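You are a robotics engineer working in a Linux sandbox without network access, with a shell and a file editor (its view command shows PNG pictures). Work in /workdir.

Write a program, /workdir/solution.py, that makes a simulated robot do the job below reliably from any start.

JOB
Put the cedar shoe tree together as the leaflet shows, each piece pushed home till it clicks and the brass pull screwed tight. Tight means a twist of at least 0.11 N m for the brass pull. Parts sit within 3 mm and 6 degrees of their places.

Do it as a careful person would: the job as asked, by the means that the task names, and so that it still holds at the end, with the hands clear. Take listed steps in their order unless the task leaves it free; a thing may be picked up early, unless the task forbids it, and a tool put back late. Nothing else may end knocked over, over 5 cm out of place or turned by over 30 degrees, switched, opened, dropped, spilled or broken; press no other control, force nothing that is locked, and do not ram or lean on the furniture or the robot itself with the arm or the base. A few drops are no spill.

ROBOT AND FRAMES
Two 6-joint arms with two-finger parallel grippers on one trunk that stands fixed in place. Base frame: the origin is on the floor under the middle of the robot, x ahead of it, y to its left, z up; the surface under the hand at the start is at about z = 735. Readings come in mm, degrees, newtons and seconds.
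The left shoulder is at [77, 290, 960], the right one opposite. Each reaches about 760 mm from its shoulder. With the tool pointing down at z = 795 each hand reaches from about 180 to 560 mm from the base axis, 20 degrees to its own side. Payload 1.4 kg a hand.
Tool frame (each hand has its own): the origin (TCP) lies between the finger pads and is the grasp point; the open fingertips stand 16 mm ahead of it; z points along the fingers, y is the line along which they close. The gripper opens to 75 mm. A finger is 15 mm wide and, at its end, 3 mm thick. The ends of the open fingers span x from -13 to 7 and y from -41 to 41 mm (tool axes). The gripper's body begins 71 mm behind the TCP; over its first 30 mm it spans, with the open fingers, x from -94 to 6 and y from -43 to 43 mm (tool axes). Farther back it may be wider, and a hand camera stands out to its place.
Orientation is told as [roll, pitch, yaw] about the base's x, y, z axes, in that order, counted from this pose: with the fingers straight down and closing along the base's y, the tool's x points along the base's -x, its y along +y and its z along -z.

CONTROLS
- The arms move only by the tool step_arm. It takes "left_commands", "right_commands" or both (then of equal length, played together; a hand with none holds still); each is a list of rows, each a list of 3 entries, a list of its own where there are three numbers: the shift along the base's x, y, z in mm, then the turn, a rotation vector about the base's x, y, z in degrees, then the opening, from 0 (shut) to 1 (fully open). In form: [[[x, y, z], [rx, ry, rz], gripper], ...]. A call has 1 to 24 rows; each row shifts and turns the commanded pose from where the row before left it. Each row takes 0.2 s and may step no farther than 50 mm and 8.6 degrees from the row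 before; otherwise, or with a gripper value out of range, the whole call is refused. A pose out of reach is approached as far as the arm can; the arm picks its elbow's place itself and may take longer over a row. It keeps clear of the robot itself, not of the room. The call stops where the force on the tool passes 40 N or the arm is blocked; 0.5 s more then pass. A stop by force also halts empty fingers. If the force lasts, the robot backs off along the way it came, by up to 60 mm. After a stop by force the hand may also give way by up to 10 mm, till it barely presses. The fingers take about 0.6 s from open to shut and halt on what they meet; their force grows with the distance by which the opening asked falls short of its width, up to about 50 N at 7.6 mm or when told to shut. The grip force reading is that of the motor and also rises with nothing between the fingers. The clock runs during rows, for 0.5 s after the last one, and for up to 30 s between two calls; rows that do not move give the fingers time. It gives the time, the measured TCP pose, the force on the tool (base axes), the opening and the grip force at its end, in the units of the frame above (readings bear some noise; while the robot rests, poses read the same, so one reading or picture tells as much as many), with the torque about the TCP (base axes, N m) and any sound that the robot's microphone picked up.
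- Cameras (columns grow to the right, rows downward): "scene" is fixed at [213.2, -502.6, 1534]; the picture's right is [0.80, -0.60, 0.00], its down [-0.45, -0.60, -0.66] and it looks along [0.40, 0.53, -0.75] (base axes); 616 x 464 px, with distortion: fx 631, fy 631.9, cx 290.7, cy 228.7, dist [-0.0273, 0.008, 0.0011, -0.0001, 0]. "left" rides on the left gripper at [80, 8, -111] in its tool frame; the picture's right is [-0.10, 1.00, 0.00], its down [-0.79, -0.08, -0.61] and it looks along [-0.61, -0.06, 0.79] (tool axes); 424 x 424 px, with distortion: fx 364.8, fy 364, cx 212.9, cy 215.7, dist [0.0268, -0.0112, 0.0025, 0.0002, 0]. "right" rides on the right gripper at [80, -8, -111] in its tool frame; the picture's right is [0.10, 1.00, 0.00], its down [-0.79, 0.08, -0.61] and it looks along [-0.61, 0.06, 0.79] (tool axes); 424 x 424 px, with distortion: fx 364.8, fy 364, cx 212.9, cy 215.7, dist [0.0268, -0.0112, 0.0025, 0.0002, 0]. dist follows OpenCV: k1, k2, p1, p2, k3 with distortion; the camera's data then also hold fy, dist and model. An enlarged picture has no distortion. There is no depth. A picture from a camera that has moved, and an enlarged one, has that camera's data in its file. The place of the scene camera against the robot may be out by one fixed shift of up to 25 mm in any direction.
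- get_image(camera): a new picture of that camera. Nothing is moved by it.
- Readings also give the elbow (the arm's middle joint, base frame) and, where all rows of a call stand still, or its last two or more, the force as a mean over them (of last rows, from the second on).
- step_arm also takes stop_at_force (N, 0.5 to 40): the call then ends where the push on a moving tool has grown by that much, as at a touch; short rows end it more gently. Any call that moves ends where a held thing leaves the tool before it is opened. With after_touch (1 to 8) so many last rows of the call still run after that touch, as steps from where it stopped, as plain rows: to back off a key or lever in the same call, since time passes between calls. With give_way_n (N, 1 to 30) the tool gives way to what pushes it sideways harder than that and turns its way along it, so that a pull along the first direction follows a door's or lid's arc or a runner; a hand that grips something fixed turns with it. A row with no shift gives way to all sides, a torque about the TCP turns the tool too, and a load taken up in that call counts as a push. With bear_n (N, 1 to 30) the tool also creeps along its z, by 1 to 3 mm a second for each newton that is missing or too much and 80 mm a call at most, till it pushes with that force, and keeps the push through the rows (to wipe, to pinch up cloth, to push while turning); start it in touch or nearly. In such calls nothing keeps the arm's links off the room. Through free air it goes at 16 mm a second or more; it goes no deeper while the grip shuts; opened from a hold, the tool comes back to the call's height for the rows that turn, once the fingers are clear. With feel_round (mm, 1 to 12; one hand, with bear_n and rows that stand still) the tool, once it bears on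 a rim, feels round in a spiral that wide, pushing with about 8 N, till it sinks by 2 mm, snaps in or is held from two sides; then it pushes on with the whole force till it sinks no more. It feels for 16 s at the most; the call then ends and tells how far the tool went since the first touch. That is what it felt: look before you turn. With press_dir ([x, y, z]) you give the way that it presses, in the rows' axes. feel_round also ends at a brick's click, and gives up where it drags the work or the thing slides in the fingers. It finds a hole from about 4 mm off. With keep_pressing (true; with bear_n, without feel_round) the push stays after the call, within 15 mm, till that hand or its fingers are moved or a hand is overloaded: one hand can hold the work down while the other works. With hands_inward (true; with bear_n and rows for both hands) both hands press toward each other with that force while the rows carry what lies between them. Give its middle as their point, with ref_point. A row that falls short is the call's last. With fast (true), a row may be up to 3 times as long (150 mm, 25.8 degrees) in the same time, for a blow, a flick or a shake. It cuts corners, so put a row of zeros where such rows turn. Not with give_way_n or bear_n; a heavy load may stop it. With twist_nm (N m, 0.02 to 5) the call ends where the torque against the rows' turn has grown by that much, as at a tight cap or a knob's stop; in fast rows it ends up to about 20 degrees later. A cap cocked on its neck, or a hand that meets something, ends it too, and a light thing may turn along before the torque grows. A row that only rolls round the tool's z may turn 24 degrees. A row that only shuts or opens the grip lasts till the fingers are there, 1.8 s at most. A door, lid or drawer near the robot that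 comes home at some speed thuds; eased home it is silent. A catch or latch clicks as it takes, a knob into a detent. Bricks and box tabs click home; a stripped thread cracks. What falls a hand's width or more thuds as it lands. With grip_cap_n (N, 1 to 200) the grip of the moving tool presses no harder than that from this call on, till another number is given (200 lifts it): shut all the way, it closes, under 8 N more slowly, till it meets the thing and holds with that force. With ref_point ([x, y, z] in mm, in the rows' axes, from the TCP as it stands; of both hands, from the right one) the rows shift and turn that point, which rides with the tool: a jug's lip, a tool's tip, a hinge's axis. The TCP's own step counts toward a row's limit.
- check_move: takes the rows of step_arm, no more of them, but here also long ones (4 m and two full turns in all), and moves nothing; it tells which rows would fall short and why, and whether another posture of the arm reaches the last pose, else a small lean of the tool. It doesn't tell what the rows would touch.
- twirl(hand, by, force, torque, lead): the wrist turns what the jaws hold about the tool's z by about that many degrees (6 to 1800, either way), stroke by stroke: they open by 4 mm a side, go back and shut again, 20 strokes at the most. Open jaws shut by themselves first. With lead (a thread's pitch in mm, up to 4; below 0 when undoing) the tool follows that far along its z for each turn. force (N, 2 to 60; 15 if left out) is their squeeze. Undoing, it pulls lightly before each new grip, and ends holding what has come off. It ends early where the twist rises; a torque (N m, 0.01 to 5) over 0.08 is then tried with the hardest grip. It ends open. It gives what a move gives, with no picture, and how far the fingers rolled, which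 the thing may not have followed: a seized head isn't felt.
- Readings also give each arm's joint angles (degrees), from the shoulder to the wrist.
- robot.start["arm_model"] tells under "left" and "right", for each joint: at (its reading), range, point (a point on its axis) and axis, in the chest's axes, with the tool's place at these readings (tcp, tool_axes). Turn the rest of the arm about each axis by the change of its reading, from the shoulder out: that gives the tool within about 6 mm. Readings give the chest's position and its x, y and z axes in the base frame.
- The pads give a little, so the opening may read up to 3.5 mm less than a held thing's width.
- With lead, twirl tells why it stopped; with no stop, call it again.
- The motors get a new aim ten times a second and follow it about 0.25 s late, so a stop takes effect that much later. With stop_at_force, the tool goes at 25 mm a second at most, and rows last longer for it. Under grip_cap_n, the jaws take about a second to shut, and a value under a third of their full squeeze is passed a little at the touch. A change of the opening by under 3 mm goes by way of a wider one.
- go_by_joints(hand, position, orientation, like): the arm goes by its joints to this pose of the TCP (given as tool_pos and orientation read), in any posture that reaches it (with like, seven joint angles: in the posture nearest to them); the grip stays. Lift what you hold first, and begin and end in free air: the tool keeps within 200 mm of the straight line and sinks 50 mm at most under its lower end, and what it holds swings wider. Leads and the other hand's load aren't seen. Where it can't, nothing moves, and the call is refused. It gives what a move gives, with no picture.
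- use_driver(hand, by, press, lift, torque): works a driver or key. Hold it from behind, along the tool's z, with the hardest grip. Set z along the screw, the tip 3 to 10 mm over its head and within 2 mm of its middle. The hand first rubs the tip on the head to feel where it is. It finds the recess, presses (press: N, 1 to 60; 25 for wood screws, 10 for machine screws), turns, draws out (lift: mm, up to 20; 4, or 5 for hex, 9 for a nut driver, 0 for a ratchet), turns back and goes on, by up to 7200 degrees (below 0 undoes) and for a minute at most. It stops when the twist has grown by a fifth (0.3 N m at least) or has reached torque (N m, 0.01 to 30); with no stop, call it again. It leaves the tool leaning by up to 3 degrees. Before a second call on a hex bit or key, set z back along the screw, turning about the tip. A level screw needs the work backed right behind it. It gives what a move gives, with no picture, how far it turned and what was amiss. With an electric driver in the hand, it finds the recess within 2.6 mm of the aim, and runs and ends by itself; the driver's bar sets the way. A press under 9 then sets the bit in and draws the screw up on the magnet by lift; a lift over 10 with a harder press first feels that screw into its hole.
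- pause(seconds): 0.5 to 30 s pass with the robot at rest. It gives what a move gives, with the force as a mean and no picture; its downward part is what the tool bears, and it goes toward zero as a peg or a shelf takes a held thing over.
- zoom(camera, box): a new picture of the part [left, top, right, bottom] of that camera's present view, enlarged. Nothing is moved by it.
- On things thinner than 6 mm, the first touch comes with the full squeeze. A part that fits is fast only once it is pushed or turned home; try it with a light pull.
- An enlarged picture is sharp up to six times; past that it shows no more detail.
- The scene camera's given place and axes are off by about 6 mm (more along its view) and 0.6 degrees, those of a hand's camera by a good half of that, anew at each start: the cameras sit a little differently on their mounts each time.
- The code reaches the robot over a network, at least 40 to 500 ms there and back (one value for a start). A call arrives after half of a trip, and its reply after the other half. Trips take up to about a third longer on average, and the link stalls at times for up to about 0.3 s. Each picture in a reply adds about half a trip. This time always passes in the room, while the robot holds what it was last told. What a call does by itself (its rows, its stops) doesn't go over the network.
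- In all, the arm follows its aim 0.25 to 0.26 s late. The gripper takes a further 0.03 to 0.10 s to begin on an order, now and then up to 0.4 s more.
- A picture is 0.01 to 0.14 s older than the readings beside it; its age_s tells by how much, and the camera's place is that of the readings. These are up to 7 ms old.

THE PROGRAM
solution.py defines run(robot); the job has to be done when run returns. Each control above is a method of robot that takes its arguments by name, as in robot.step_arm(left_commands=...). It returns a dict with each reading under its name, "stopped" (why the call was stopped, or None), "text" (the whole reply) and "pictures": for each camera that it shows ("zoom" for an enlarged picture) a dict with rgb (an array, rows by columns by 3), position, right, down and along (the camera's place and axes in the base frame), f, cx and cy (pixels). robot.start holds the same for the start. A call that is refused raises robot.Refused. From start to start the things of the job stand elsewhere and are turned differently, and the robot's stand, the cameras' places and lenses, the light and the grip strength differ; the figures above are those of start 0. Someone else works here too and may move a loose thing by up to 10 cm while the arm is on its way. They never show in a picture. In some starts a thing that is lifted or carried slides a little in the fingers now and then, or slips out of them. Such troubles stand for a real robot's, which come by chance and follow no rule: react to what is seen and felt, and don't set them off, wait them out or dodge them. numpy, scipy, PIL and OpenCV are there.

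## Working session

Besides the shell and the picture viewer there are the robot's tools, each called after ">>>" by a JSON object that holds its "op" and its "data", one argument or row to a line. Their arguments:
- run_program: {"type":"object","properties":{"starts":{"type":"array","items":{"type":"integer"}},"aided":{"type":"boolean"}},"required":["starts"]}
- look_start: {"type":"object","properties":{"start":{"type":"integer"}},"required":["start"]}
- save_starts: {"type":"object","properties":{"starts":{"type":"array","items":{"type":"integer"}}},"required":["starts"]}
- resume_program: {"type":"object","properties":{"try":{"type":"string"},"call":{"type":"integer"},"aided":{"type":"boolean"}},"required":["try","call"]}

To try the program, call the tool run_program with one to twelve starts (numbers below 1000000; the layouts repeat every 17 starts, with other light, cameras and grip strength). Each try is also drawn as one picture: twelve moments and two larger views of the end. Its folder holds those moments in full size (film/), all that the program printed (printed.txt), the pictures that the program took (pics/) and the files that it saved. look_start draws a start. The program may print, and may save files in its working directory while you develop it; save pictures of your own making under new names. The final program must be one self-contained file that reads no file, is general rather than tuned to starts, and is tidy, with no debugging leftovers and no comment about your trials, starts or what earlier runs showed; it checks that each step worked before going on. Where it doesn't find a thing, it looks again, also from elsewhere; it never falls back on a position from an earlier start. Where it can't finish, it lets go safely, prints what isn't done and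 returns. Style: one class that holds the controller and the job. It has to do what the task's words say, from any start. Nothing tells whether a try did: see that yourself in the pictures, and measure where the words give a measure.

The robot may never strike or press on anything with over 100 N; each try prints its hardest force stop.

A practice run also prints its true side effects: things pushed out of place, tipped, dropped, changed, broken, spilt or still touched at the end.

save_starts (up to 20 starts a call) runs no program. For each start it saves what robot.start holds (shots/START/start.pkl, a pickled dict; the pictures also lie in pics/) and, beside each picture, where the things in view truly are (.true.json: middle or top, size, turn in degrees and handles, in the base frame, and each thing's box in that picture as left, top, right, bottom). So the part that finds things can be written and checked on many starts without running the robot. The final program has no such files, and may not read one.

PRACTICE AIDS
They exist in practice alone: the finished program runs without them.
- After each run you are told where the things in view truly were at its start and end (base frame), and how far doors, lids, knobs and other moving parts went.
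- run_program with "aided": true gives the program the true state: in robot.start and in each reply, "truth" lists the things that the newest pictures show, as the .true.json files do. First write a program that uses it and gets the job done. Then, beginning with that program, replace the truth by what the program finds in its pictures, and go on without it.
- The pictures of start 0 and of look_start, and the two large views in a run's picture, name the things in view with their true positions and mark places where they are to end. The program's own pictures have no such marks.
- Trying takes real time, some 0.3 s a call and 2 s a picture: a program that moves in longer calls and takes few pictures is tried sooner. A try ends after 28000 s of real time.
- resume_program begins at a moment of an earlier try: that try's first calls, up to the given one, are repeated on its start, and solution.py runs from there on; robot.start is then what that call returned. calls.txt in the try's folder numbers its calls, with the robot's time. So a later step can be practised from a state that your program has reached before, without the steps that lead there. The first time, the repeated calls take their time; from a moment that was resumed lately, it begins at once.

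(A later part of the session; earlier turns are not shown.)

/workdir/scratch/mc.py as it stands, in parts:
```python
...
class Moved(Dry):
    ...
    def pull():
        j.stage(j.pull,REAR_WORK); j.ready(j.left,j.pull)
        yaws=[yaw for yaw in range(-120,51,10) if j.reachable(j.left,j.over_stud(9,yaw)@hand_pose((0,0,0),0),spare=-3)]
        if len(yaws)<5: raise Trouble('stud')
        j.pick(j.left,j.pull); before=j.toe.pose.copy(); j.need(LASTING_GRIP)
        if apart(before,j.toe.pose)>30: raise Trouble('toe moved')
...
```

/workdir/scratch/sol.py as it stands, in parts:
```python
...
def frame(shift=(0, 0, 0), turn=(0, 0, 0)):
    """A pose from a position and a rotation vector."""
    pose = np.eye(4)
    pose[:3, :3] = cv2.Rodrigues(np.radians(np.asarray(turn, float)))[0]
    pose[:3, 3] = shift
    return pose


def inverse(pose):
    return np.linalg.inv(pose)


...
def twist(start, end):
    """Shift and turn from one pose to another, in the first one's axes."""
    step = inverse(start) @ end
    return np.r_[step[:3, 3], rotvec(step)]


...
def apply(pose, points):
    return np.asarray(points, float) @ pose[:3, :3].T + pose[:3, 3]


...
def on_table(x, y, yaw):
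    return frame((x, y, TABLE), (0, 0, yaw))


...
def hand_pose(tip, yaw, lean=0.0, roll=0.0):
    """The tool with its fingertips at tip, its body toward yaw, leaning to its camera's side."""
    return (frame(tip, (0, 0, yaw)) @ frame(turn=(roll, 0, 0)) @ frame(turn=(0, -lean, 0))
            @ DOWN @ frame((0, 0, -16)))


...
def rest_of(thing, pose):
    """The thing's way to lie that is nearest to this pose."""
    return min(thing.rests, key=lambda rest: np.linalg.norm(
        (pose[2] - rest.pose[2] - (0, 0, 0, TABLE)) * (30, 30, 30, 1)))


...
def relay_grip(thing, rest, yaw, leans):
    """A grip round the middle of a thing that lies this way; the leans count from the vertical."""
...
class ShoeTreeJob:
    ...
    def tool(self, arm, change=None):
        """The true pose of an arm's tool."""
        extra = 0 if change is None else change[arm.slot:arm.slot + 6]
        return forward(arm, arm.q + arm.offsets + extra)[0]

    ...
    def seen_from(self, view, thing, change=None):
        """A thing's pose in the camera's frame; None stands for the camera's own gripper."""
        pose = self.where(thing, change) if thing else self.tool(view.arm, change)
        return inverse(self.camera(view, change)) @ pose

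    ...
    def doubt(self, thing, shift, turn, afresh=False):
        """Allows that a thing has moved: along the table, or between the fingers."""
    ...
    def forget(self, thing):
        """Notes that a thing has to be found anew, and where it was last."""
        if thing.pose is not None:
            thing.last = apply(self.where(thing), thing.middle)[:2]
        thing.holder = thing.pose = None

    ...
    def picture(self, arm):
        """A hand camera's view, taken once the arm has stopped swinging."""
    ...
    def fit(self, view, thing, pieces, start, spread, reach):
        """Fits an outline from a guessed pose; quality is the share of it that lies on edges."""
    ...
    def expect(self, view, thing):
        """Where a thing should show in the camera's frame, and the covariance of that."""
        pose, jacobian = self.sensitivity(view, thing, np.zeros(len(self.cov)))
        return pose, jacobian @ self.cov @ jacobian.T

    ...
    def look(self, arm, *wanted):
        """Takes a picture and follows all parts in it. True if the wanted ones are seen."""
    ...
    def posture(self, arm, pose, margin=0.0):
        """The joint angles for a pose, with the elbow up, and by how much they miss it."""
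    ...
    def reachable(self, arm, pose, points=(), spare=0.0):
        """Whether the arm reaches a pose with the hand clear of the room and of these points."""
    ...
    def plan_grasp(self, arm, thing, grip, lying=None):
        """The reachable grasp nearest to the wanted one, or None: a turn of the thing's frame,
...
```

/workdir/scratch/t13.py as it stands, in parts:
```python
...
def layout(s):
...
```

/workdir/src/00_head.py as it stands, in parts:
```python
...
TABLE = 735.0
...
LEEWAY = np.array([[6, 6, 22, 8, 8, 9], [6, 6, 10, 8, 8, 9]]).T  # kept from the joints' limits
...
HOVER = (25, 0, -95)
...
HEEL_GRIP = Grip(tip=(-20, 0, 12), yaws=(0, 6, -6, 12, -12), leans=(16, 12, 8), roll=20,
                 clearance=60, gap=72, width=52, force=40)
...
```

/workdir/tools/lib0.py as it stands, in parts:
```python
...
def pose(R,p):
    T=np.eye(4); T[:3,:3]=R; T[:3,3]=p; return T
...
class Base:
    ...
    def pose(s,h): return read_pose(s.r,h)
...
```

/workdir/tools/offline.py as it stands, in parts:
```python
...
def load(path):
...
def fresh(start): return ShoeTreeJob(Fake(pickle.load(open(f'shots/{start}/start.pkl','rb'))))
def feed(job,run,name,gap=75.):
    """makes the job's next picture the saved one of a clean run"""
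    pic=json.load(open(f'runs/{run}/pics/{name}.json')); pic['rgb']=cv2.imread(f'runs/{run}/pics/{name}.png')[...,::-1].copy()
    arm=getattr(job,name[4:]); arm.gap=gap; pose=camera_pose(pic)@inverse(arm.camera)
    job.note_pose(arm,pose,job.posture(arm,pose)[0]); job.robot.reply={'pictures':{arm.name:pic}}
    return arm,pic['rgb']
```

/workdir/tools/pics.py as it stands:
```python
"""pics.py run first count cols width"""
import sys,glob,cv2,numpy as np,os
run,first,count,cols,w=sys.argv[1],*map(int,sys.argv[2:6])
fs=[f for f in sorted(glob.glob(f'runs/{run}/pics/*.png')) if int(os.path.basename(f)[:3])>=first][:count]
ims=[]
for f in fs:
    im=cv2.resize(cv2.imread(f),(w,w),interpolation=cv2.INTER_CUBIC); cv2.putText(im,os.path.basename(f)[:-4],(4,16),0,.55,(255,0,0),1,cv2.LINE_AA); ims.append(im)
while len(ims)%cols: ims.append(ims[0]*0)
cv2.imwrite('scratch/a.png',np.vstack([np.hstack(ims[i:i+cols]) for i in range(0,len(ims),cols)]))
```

View /workdir/scratch/b.png

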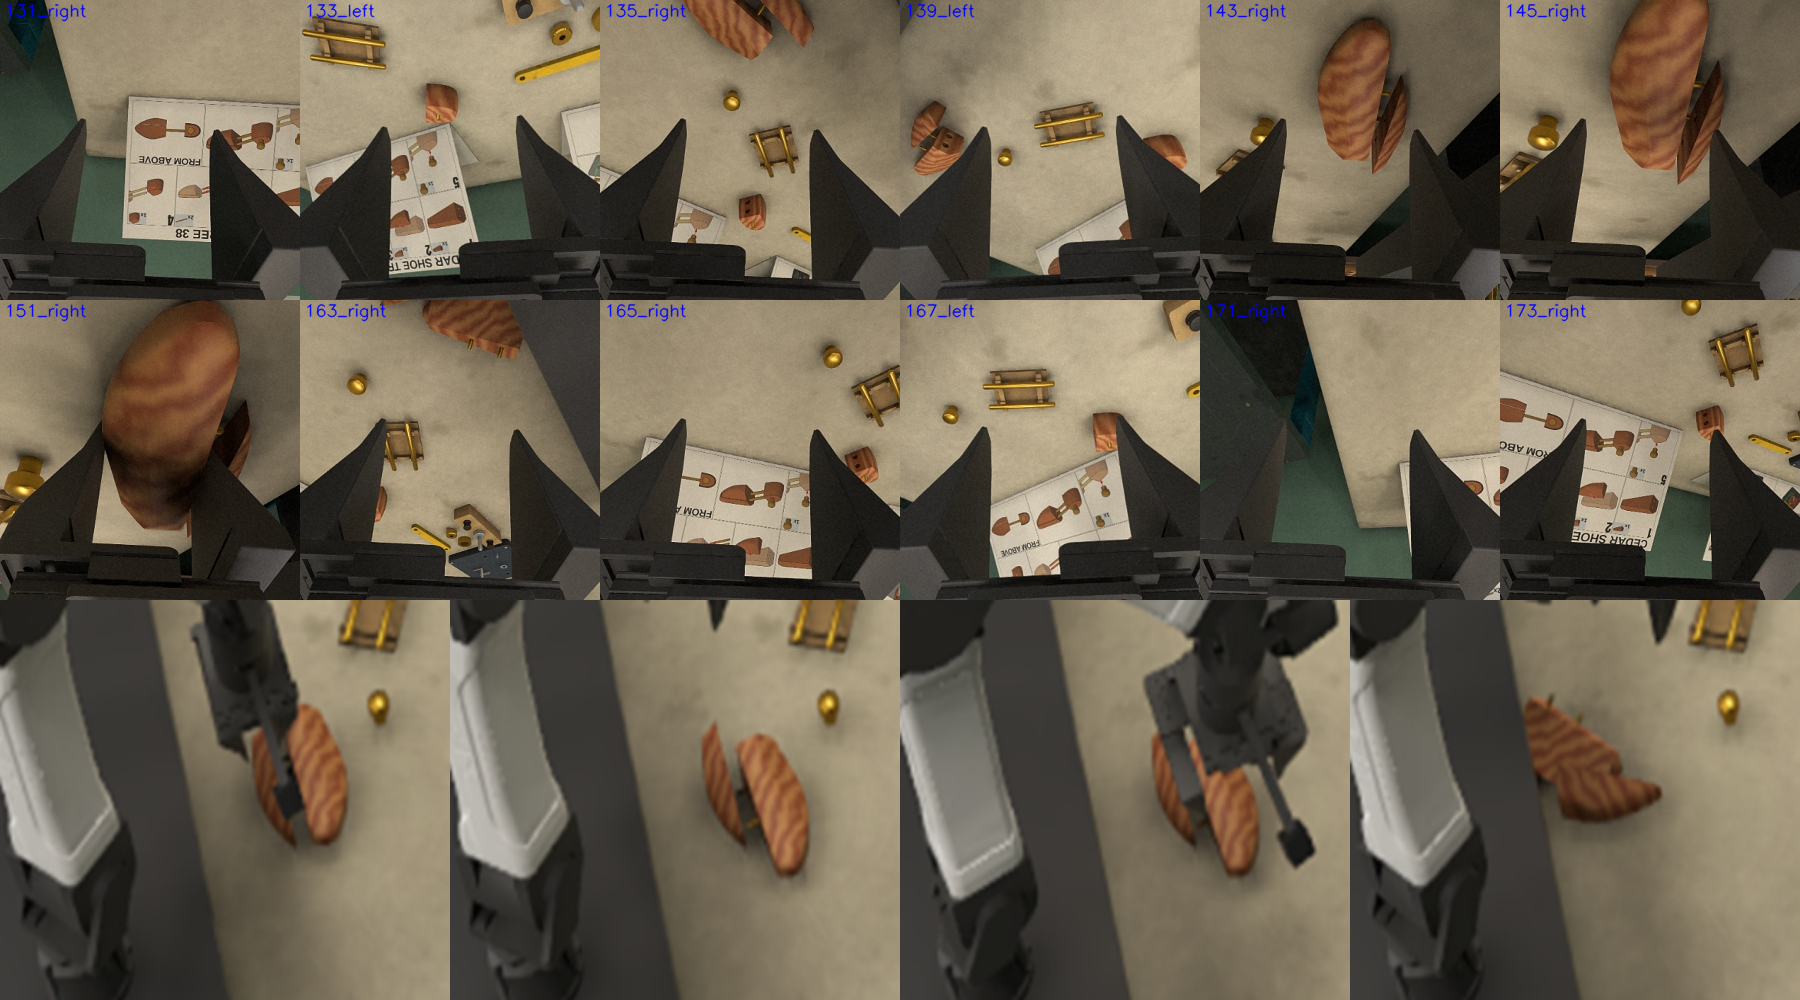

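View /workdir/scratch/a.png

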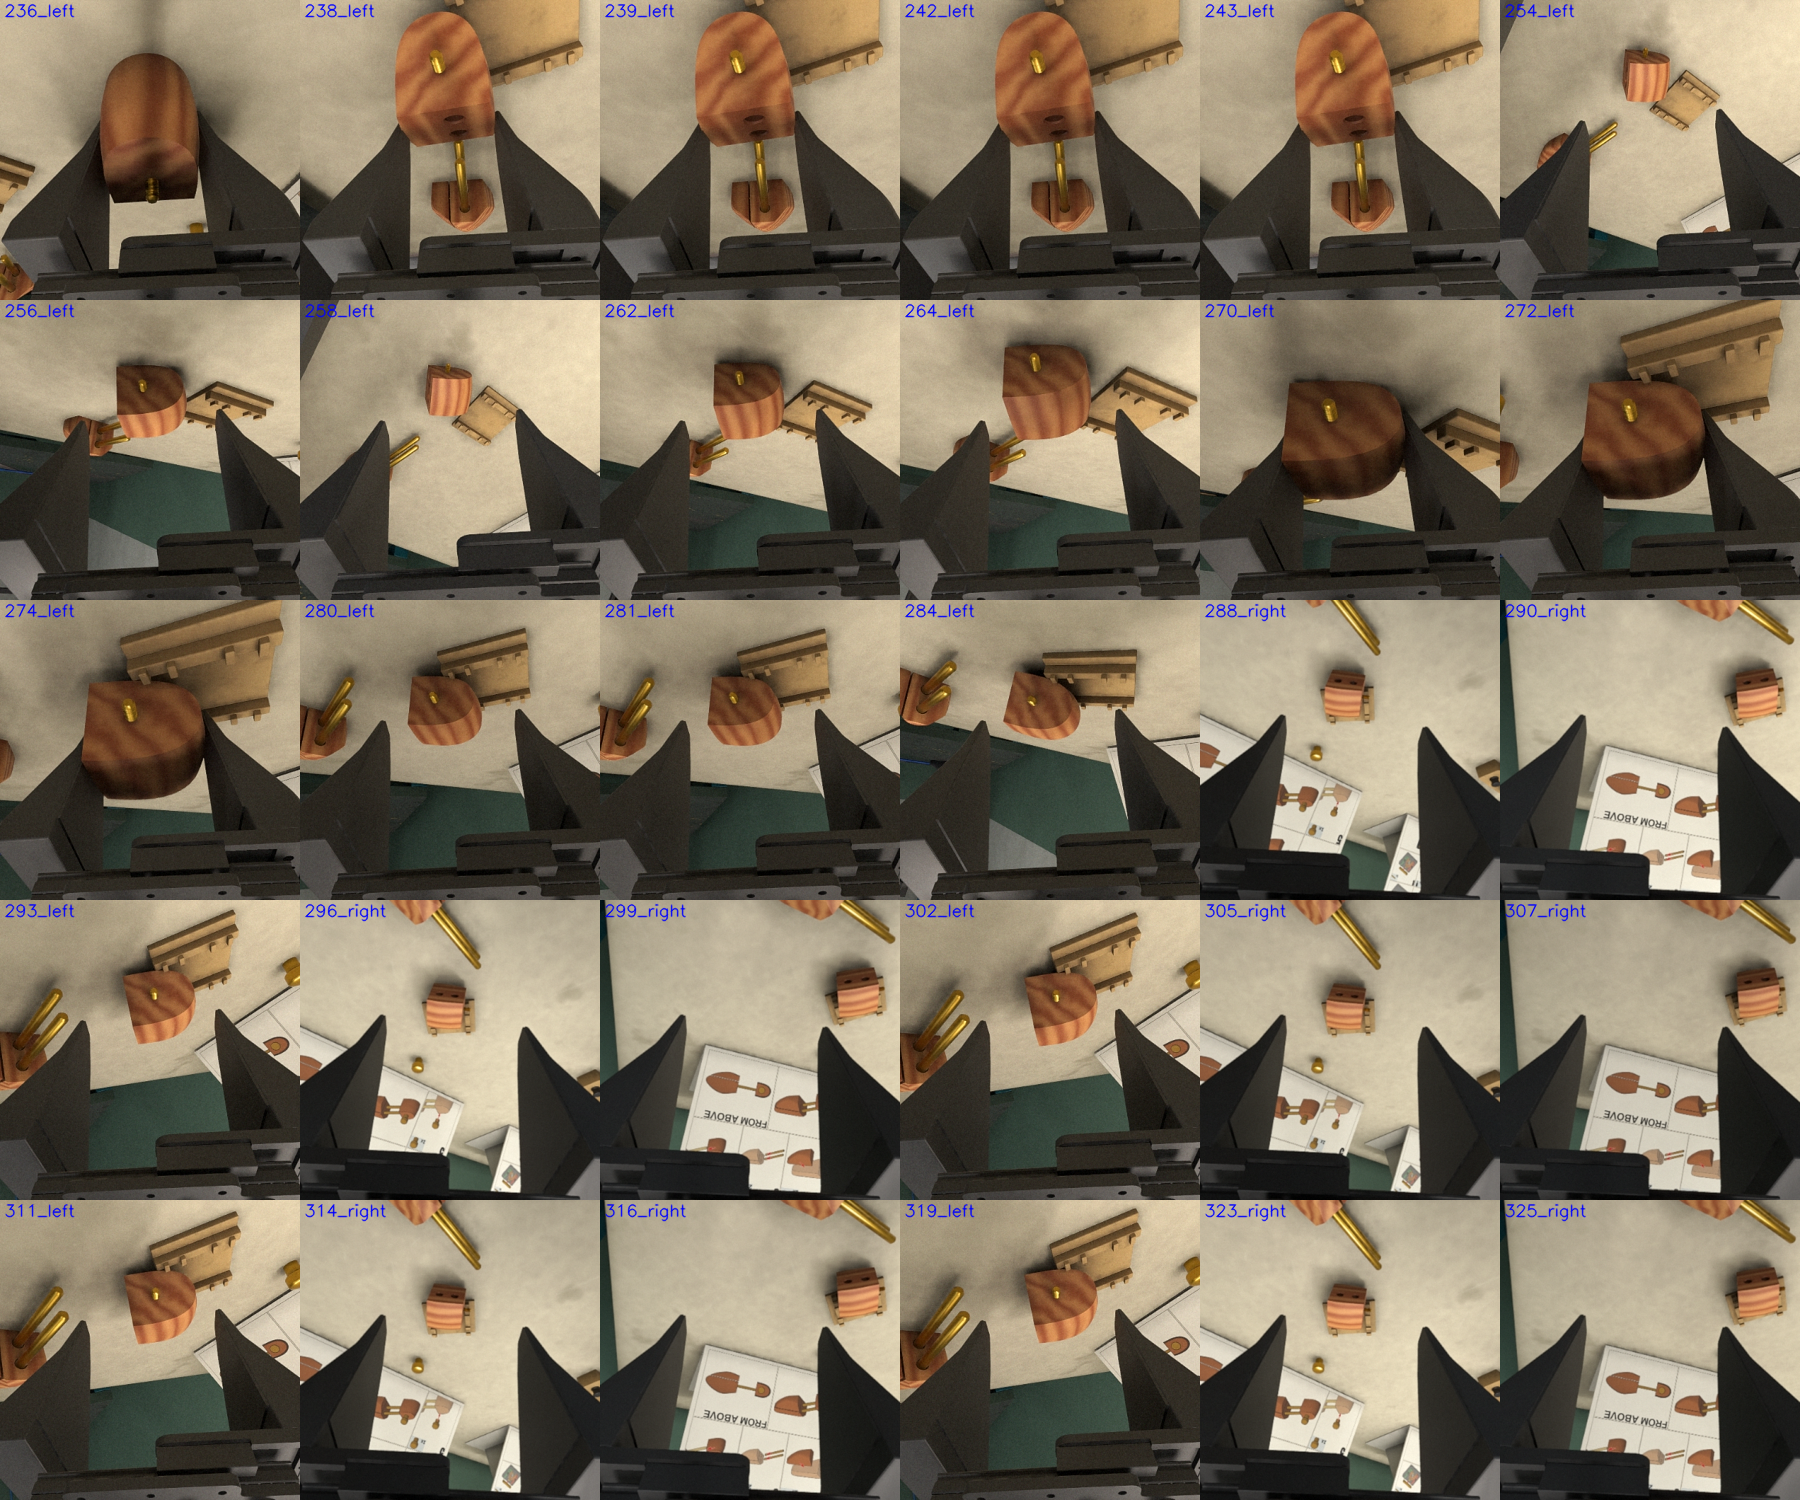

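```bash
cd /workdir && python tools/pics.py 061_start151 254 18 6 300; cp scratch/a.png scratch/b.png; python tools/pics.py 061_start156 297 30 6 300; sed -n '205,235p' runs/061_start151/calls.txt | tr '\n' ';' | sed 's/ s step_arm//g; s/ s get_image/*/g'
```

```text
205 382.9;206 384.6;207 386.1;208 387.6;209 389.8;210 391.8;211 394.1;212 399.6;213 404.6;214 408.2;215 408.5*;216 411.3;217 411.6*;218 416.2;219 416.5*;220 419.3;221 419.6*;222 423.8;223 424.1*;224 428.1;225 430.9;226 431.2*;227 434.9;228 435.2*;229 438.8;230 439.1*;231 442.4;232 446.0;233 446.3*;234 449.6;235 449.8*;
```

View /workdir/scratch/b.png

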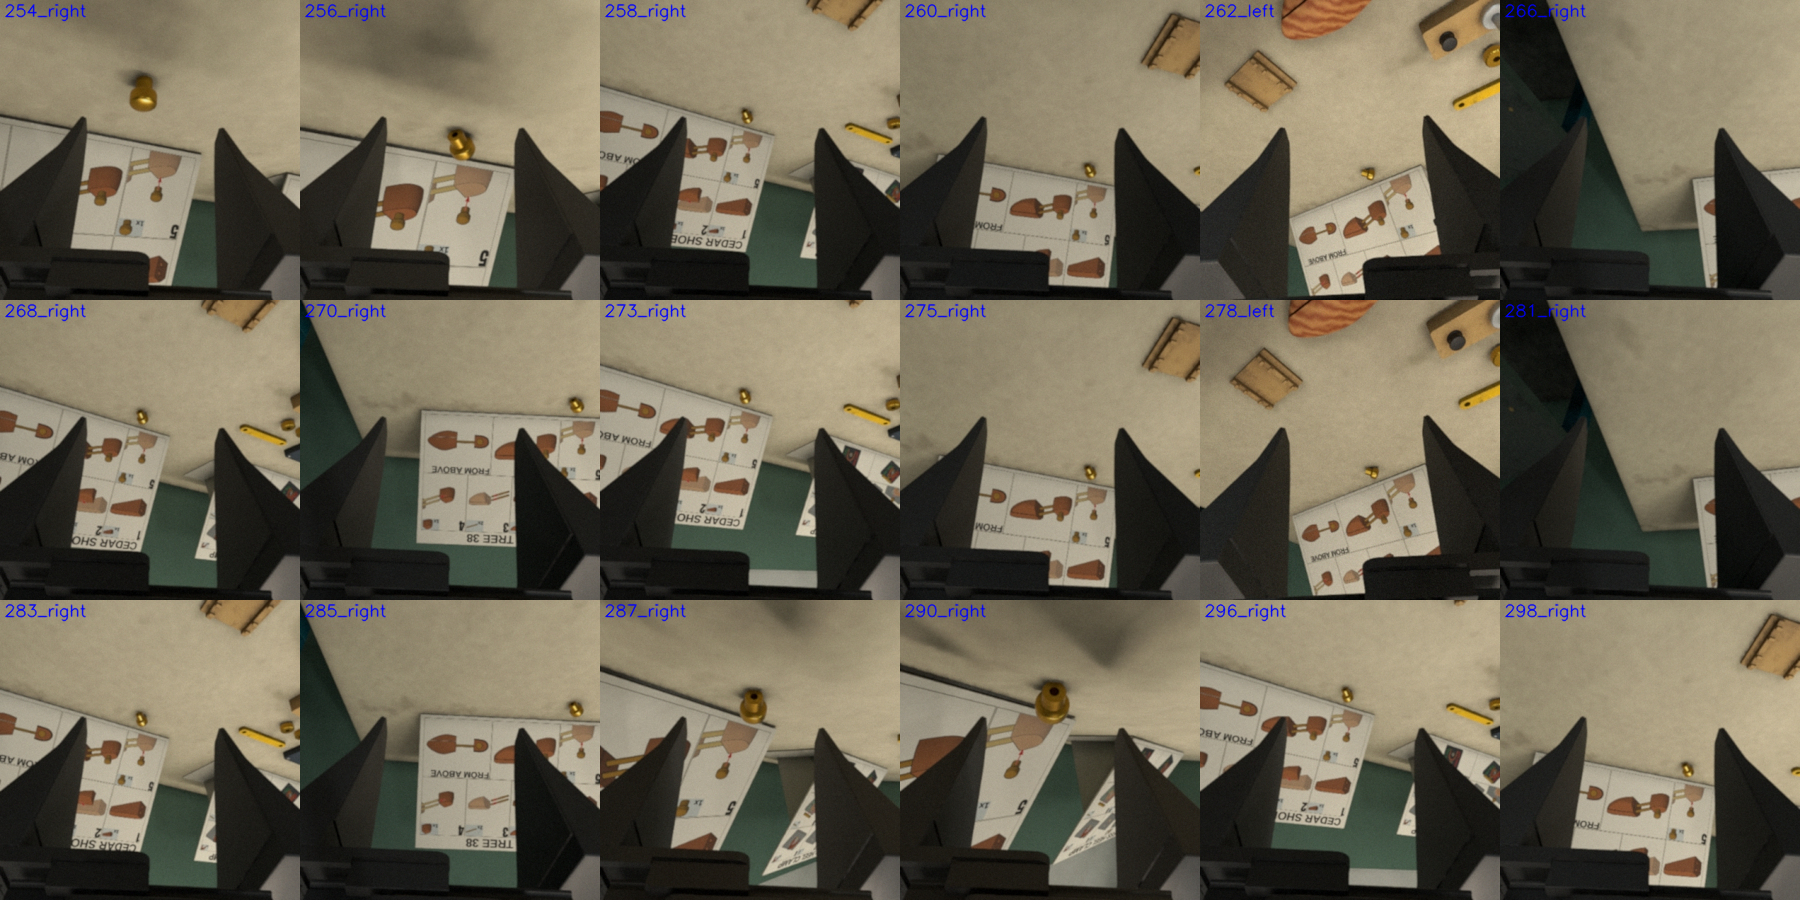

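View /workdir/scratch/a.png

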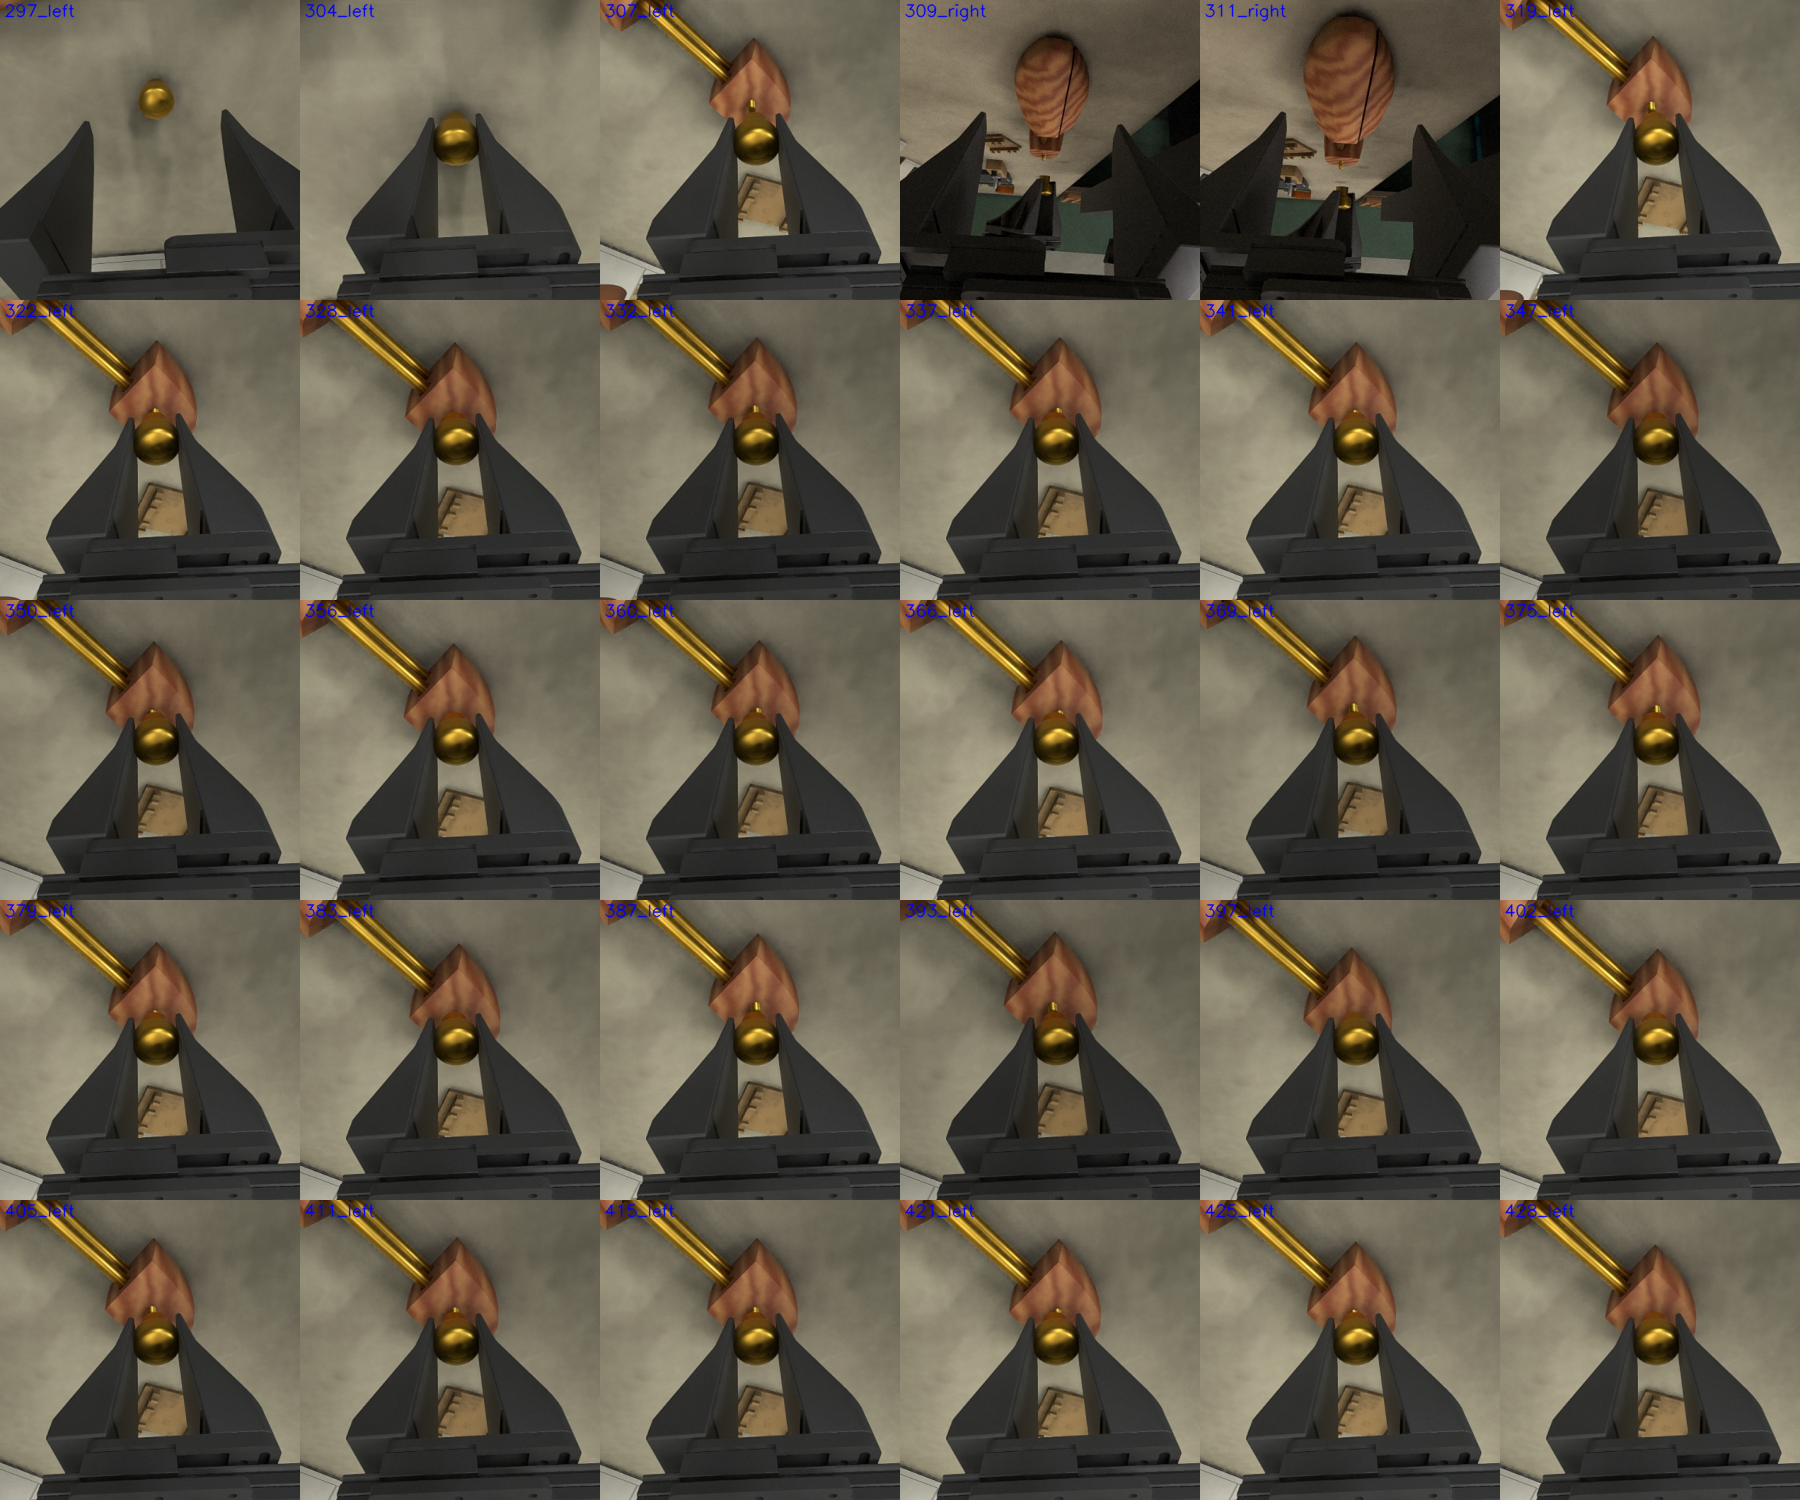

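```bash
cd /workdir && cat > scratch/t22.py <<'EOF'
__import__('sys').path.insert(0,'tools'); __import__('sys').path.insert(0,'scratch')
from t13 import *
R='061_start159'
job=fresh(6); job.left.camera=job.left.camera
import json
def cam(name): return json.load(open(f'runs/{R}/pics/{name}.json'))
arm,rgb=feed(job,R,'000_left'); job.picture(arm)
arm,rgb=feed(job,R,'006_left'); job.look(arm); print('cal',arm.calibrated)
h=job.heel; h.holder=arm; h.pose=inverse(hand_pose(HEEL_GRIP.tip,0,16)); job.doubt(h,1,1.5,afresh=True)
arm,rgb=feed(job,R,'236_left',gap=52); print(job.look(arm,h), twist(inverse(hand_pose(HEEL_GRIP.tip,0,16)),h.pose))
p0=h.pose.copy()
arm,rgb=feed(job,R,'238_left',gap=51); view=job.picture(arm); before=job.cov.copy()
down=-job.tool(arm)[2,:3]*[1,0,1]; res=[]; t0=time.time()
for drop in (0,10,20,30):
  for swing in range(-105,106,15):
    h.pose=frame(down*drop,(0,swing,0))@p0; job.doubt(h,6,8,afresh=True)
    ft=job.fit(view,h,h.pieces,*job.expect(view,h),5.0)
    if ft.quality>0.55: print(drop,swing,round(ft.quality,2),ft.count,round(ft.strain,1), twist(inverse(p0),inverse(h.pose@inverse(job.seen_from(view,h))@ft.pose)))
print(time.time()-t0)
# far pull
j=layout(15); j.things=[j.pull]
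for yaw in (10,25,40):
  rest=j.pull.rests[2]; j.pull.pose=on_table(0,0,yaw)@rest.pose; j.pull.pose[:2,3]+=np.array([651,-15])-apply(j.pull.pose,j.pull.middle)[:2]
  for lean in (35,42,46):
    g=relay_grip(j.pull,rest,0,[lean]); p=j.pull.pose@hand_pose(g.tip,g.yaws[0],g.leans[0])
    print(yaw,lean,[(a.name,j.reachable(a,p),j.reachable(a,p@frame(HOVER)),j.posture(a,p)[0].round().tolist(),round(j.posture(a,p,LEEWAY)[1],1)) for a in j.arms])
print(j.right.limits.T)
EOF
OMP_NUM_THREADS=1 python scratch/t22.py
```

```text
cal True
True [-0.2 -0.1  1.1  0.1 -0.7 -0. ]
20 -75 0.74 162 6.6 [-30.1  -1.1   5.3   0.8  64.5   4.2]
20 -60 0.7 158 6.4 [-28.7  -1.1   5.   -0.2  62.1   3.9]
30 -90 0.94 147 9.9 [-31.2  -1.    5.9   1.7  66.8   4.2]
30 -75 0.95 149 3.2 [-31.2  -1.    5.9   1.8  66.9   4.2]
30 -60 0.99 149 7.0 [-31.2  -1.    5.9   1.7  66.7   4.1]
30 -45 0.59 144 7.4 [-29.   -0.7  -5.1  -3.   31.    2.2]
30 -30 0.57 142 6.4 [-29.3  -1.4  -9.8  -0.9  25.4   4.1]
30 15 0.57 140 6.7 [  1.   -3.8 -31.   -4.8 -26.9   1.8]
2.490062952041626
10 35 [('left', np.False_, np.False_, [32.0, 85.0, 22.0, 41.0, 112.0, 35.0], np.float64(35.8)), ('right', np.False_, np.True_, [27.0, 85.0, 20.0, 39.0, 100.0, 14.0], np.float64(12.9))]
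10 42 [('left', np.False_, np.True_, [33.0, 85.0, 24.0, 35.0, 117.0, 34.0], np.float64(21.3)), ('right', np.True_, np.True_, [28.0, 79.0, 36.0, 24.0, 102.0, 14.0], np.float64(0.0))]
10 46 [('left', np.False_, np.True_, [34.0, 87.0, 21.0, 33.0, 119.0, 33.0], np.float64(13.4)), ('right', np.True_, np.True_, [28.0, 74.0, 48.0, 13.0, 103.0, 13.0], np.float64(0.0))]
25 35 [('left', np.False_, np.False_, [33.0, 85.0, 22.0, 45.0, 118.0, 49.0], np.float64(49.9)), ('right', np.False_, np.True_, [26.0, 91.0, 10.0, 43.0, 90.0, 1.0], np.float64(10.0))]
25 42 [('left', np.False_, np.False_, [34.0, 85.0, 22.0, 41.0, 124.0, 48.0], np.float64(39.3)), ('right', np.True_, np.True_, [26.0, 77.0, 41.0, 20.0, 91.0, 1.0], np.float64(0.0))]
25 46 [('left', np.False_, np.False_, [35.0, 86.0, 23.0, 38.0, 128.0, 47.0], np.float64(33.6)), ('right', np.True_, np.True_, [26.0, 72.0, 52.0, 9.0, 91.0, 1.0], np.float64(0.0))]
40 35 [('left', np.False_, np.False_, [33.0, 84.0, 22.0, 50.0, 122.0, 65.0], np.float64(67.2)), ('right', np.False_, np.True_, [24.0, 86.0, 20.0, 39.0, 81.0, -13.0], np.float64(12.4))]
40 42 [('left', np.False_, np.False_, [35.0, 85.0, 22.0, 47.0, 129.0, 64.0], np.float64(61.2)), ('right', np.True_, np.True_, [24.0, 78.0, 37.0, 24.0, 79.0, -12.0], np.float64(0.0))]
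40 46 [('left', np.False_, np.False_, [36.0, 86.0, 22.0, 45.0, 133.0, 63.0], np.float64(58.0)), ('right', np.True_, np.True_, [23.0, 74.0, 49.0, 12.0, 78.0, -12.0], np.float64(0.0))]
[[-148.  -88.    2.  -88.    2. -118.]
 [ 173.  118.  175.   88.  178.  118.]]
```

```bash
cd /workdir && cat > scratch/t23.py <<'EOF'
__import__('sys').path.insert(0,'tools'); __import__('sys').path.insert(0,'scratch')
from t13 import *
R='061_start151'
job=fresh(15)
st=dict(job.robot.start); 
for n in ('000_left','000_right'):
    arm,rgb=feed(job,R,n); job.picture(arm)
for n in ('004_right','007_left','012_right','015_right'):
    arm,rgb=feed(job,R,n); job.look(arm,*job.things)
print(job.right.offsets,job.left.offsets)
p=job.pull; job.things=[p]; job.beds={}
for n in ('254_right','256_right','258_right','260_right','262_left','268_right','283_right','285_right','287_right','290_right'):
    if n in('258_right','268_right','283_right'): job.forget(p)
    arm,rgb=feed(job,R,n); ok=job.look(arm,p)
    if p.pose is None: print(n,None); continue
    rest=rest_of(p,p.pose); out=[]
    for lean in (35,39,42,45,48):
        g=relay_grip(p,rest,0,[lean]); G=job.plan_grasp(job.right,p,g)
        q=p.pose@hand_pose(g.tip,g.yaws[0],g.leans[0])
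        out.append((lean,G is not None,int(job.posture(job.right,q)[0][2]),int(min(apply(q,h.points)[:,2].min() for h in job.hand)-TABLE)))
    print(n,ok,apply(p.pose,p.middle).round(),'tilt',round(np.degrees(np.arccos(p.pose[2,2]))),rest.tilt,'yaw',round(np.degrees(np.arctan2(p.pose[1,2],p.pose[0,2]))),out)
EOF
OMP_NUM_THREADS=1 python scratch/t23.py
```

```text
[-2.2  0.4 -0.9  0.2 -2.5 -1.8] [-0.6  1.6 -1.9 -0.3  0.  -2.6]
254_right True [590. -66. 757.] tilt 0 0 yaw 0 [(35, True, 66, 47), (39, True, 73, 37), (42, True, 77, 29), (45, True, 82, 22), (48, True, 85, 14)]
256_right False [590. -66. 757.] tilt 0 0 yaw 0 [(35, True, 66, 47), (39, True, 73, 37), (42, True, 77, 29), (45, True, 82, 22), (48, True, 85, 14)]
258_right None
260_right None
262_left None
268_right None
283_right None
285_right True [664. -31. 748.] tilt 87 90 yaw 45 [(35, False, 9, 35), (39, True, 23, 25), (42, True, 38, 18), (45, True, 47, 10), (48, True, 53, 3)]
287_right True [658. -31. 750.] tilt 80 90 yaw 48 [(35, True, 39, 21), (39, True, 50, 11), (42, True, 56, 3), (45, False, 61, -3), (48, False, 65, -11)]
290_right True [661. -30. 751.] tilt 79 74 yaw 47 [(35, False, 23, 55), (39, False, 23, 46), (42, False, 19, 39), (45, False, 13, 31), (48, True, 31, 24)]
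```

```bash
cd /workdir && wc -l src/* solution.py && cat src/00_head.py | head -150
```

```text
   116 src/00_head.py
   349 src/02_helpers.py
   398 src/03_core.py
   194 src/04_move.py
   277 src/05_job.py
   376 src/06_steps.py
   103 src/dev.py
    34 src/shapes.txt
     8 src/x1.py
    13 src/x10.py
    19 src/x11.py
    27 src/x12.py
    32 src/x13.py
    24 src/x2.py
    18 src/x3.py
    20 src/x4.py
    18 src/x5.py
    34 src/x6.py
    21 src/x7.py
    58 src/x8.py
    17 src/x9.py
    25 src/xf.py
    33 src/xlib.py
    34 src/xr.py
  1744 solution.py
  3992 total
"""Puts the cedar shoe tree together: side wing, two tubes, heel block, brass pull.

The arms are soft and their readings are some degrees off, so every part is located by fitting
its outline in the hand cameras' pictures. One Kalman filter holds the parts' poses, the arms'
joint offsets and the cameras' mounts. Lengths are in mm, angles in degrees, forces in N.
"""
from contextlib import suppress
from functools import partial
from itertools import product
from types import SimpleNamespace as Record

import cv2
import numpy as np
from scipy.ndimage import gaussian_filter1d, map_coordinates
from scipy.spatial import ConvexHull, KDTree
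from scipy.spatial.transform import Rotation

TABLE = 735.0
FULL_GAP = 75.0
DOWN = np.diag([-1.0, 1.0, -1.0, 1.0])
JOINTS = [0, 1, 3, 4, 5, 6]
STIFFNESS = np.array([80.0, 80.0, 80.0, 10.0, 10.0, 10.0])  # N m per radian
FRICTION = np.array([0.18, 0.35, 0.25, 0.2, 0.15, 0.2])  # lag of a moving joint
LEEWAY = np.array([[6, 6, 22, 8, 8, 9], [6, 6, 10, 8, 8, 9]]).T  # kept from the joints' limits

# A finger's sections in the tool frame: z, front x, back x, inner y, outer y.
FINGER = np.array([[16, 3.5, -3.3, 0, 2.5], [15.3, 6.4, -5.3, 0, 2.7], [0, 6.5, -18.7, 0, 4],
                   [-12, 6.3, -29.6, 0.9, 7.7], [-20, 6.9, -34.8, 0.9, 10.5],
                   [-35, 6.8, -49.7, 1.7, 16.9], [-60, 7, -92, 1.5, 27]])
# The gripper's body and its camera: half the width, and the corners' x and z.
HAND = [(45, [(-64, -45), (-94, -62), (-94, -100), (-45, -160), (8, -160), (8, -45)]),
        (20, [(8, -100), (97, -98), (100, -120), (8, -160)])]
STRETCHED = 50  # with its elbow bent less than this, an arm swings easily
SHELF = (185.0, 915.0)  # front and top of the robot's own shelf
LEAFLET = (590.0, 0.35)  # foot and slope of the leaflet, for a hand that leans toward it
# How far beyond its outline a solid of each kind is taken to hide edges.
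MARGINS = {"wood": 1.2, "brass": 1.2, "dark": 0.7, "hole": 2.5}

# Spots on the table to look at, and where a hand hovers to see what it is about to grip.
LOOKOUTS = [("right", (490, -180)), ("left", (460, 80)), ("right", (480, -400)),
            ("right", (590, -50)), ("right", (650, -290)), ("left", (570, 150)),
            ("right", (370, -80)), ("left", (360, 60)), ("right", (350, -300)),
            ("left", (450, 260)), ("left", (290, 260)), ("left", (270, 90)),
            ("right", (270, -100))]
HOVER = (25, 0, -95)
NEAR = 480  # up to here the arms are steady enough to join parts
FARTHEST = 700.0  # beyond this there is only the leaflet, with its drawings of the parts
# Spots of the table that are checked for other things before a part is put down.
CELLS = np.array(list(product(range(220, 560, 8), range(-440, 441, 8), [TABLE])))

# Where the parts belong in the toe's frame, and how deep a tube sits in a block.
WING_SEAT = (0, -0.8, 0)
TUBE_SEATS = [(-35.5, 1, 14), (-35.5, 1, 36)]
HEEL_SEAT = (-68.5, -2.2, 0)
PULL_SEAT = (-90.5, -2.2, 50)
SOCKET = 20.0
# Aims tried one after another at a hole: across the camera's view, and along it.
SEARCH = [(0, 0), (0, 1.8), (0, -1.8), (1.8, 0), (-1.8, 0), (0, 3.6), (0, -3.6), (0, 5.4),
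          (0, -5.4), (1.8, 2), (-1.8, 2), (1.8, -2), (-1.8, -2)]
TIGHT = 0.24  # N m as read: the 0.11 asked for, plus the joints' friction and noise

# The ways in which a part can lie, the usual one first.
TUBE_RESTS = [dict(yaws=range(-180, 0, 6), height=height) for height in (13.5, 0.0)]
WING_RESTS = [{}, dict(side=90, tilt=90), dict(side=-90, tilt=139, rock=19)]
HEEL_RESTS = [{}, dict(tilt=90), dict(side=90, tilt=94, rock=12), dict(side=-90, tilt=94, rock=-12)]
PULL_RESTS = [dict(yaws=[0], tilt=tilt) for tilt in (0, 180)]
PULL_RESTS += [dict(yaws=range(0, 360, 20), tilt=tilt) for tilt in (74, 90)]

# How a part is gripped: fingertips' place in its frame (or in a base frame within that), the
# hand's yaws and leans (the first is best), its largest roll, turns that make no difference to the
# grip, how far back the fingers clear the part, their gap round it, its width, the squeeze.
Grip = partial(Record, base=np.eye(4), yaws=[0], leans=[0], roll=0, turns=[0], width=0)
TOE_GRIP = Grip(tip=(37, 11.5, 6), yaws=(180, 174, 186), leans=(22, 16, 10), roll=24, clearance=55,
                gap=75, width=51, force=40)
PAIR_GRIP = Grip(tip=(5, -5, 6), yaws=[180], leans=(20, 14, 26), roll=4, clearance=60, gap=75,
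                 width=68, force=40)
WING_GRIP = Grip(tip=(36, -28.5, 5), yaws=(180, 174, 168, 162, 186, 192), leans=(20, 15, 10),
                 roll=20, clearance=55, gap=58, width=24, force=35)
TUBE_GRIP = Grip(tip=(-8, 0, -8), yaws=(0, 6, -6), leans=(20, 16), roll=24, turns=(0, 180),
                 clearance=40, gap=30, width=8, force=45)
HEEL_GRIP = Grip(tip=(-20, 0, 12), yaws=(0, 6, -6, 12, -12), leans=(16, 12, 8), roll=20,
                 clearance=60, gap=72, width=52, force=40)
# The pull is gripped low, except where it stands beside its stud.
SCREW_GRIP, PERCH_GRIP = (
    Grip(tip=(0, 0, z), turns=(-30, -60, 0, -90), clearance=45, gap=46, width=24, force=35)
    for z in (8, 14))
# The parted fingertips, just above the toe's front, before they hold it down. For the long work
# of screwing they are set farther from its nose, since it creeps out from under them.
STEADY_GRIP, LASTING_GRIP = (
    Grip(tip=tip, yaws=(180, 170, 190), leans=(38, 34), clearance=50, gap=26, width=26)
    for tip in [(90, 0, 31), (78, 0, 35)])
# The way and the height of a fingertip that rolls the wing onto its foot: from its back or, from
# the second point on, from its flat face.
ROLLING = np.array([(0, 0, 30), (24, 0, 25), (37, 0, 24), (53, 0, 22), (64, 0, 17)])
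# The hand's yaws and leans for laying a part elsewhere, and for tipping a toppled one up.
SHIFTING = [(0, (30, 35, 20, 10)), (180, (30, 20, 10)), (0, [42])]
TIPPING = [(180, [42]), (0, [-32])]
TIPPED_BY = 74

# What a piece of work needs round a part: free areas (x from, x to, y from, y to) and hand poses
# within reach (arm, fingertips, yaw, lean).
WING_WORK = Record(areas=[(-25, 120, -74, 44)],
                   poses=[("right", (36, -52, 13), 180, 20), ("right", (42, -66, 5), 180, 20),
                          ("right", (5, -5, 6), 180, 20), ("right", (37, 11.5, 6), 180, 22),
                          ("right", (65, -5, 87), 180, 20)])
REAR_WORK = Record(areas=[(-10, 120, -46, 42), (-195, 0, -20, 20), (-175, -60, -44, 40)],
                   poses=[("right", (90, 0, 23), 180, 38), ("right", (168, 0, 90), 180, 38),
                          ("right", (5, -5, 6), 180, 20), ("left", (-25, 1, 72), 0, 20),
                          ("left", (-135, 1, 75), 0, 20), ("left", (-43, 1, 6), 0, 20),
                          ("left", (-135, -2, 8), 0, 16), ("left", (-90, -2, 58), -20, 0),
                          ("left", (-90, -2, 90), 30, 0), ("left", (-90, -2, 58), 60, 0)])
# The part of the tube rest that lies under one tube.
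BED = [[x, y, 4] for x in range(-44, 45, 11) for y in (-17, 0, 17)]

# Corners of the wooden parts. Toe and wing share a frame: x runs from the rear face to the tip.
# The heel's x points out of its drilled face. All stand on z = 0.
```

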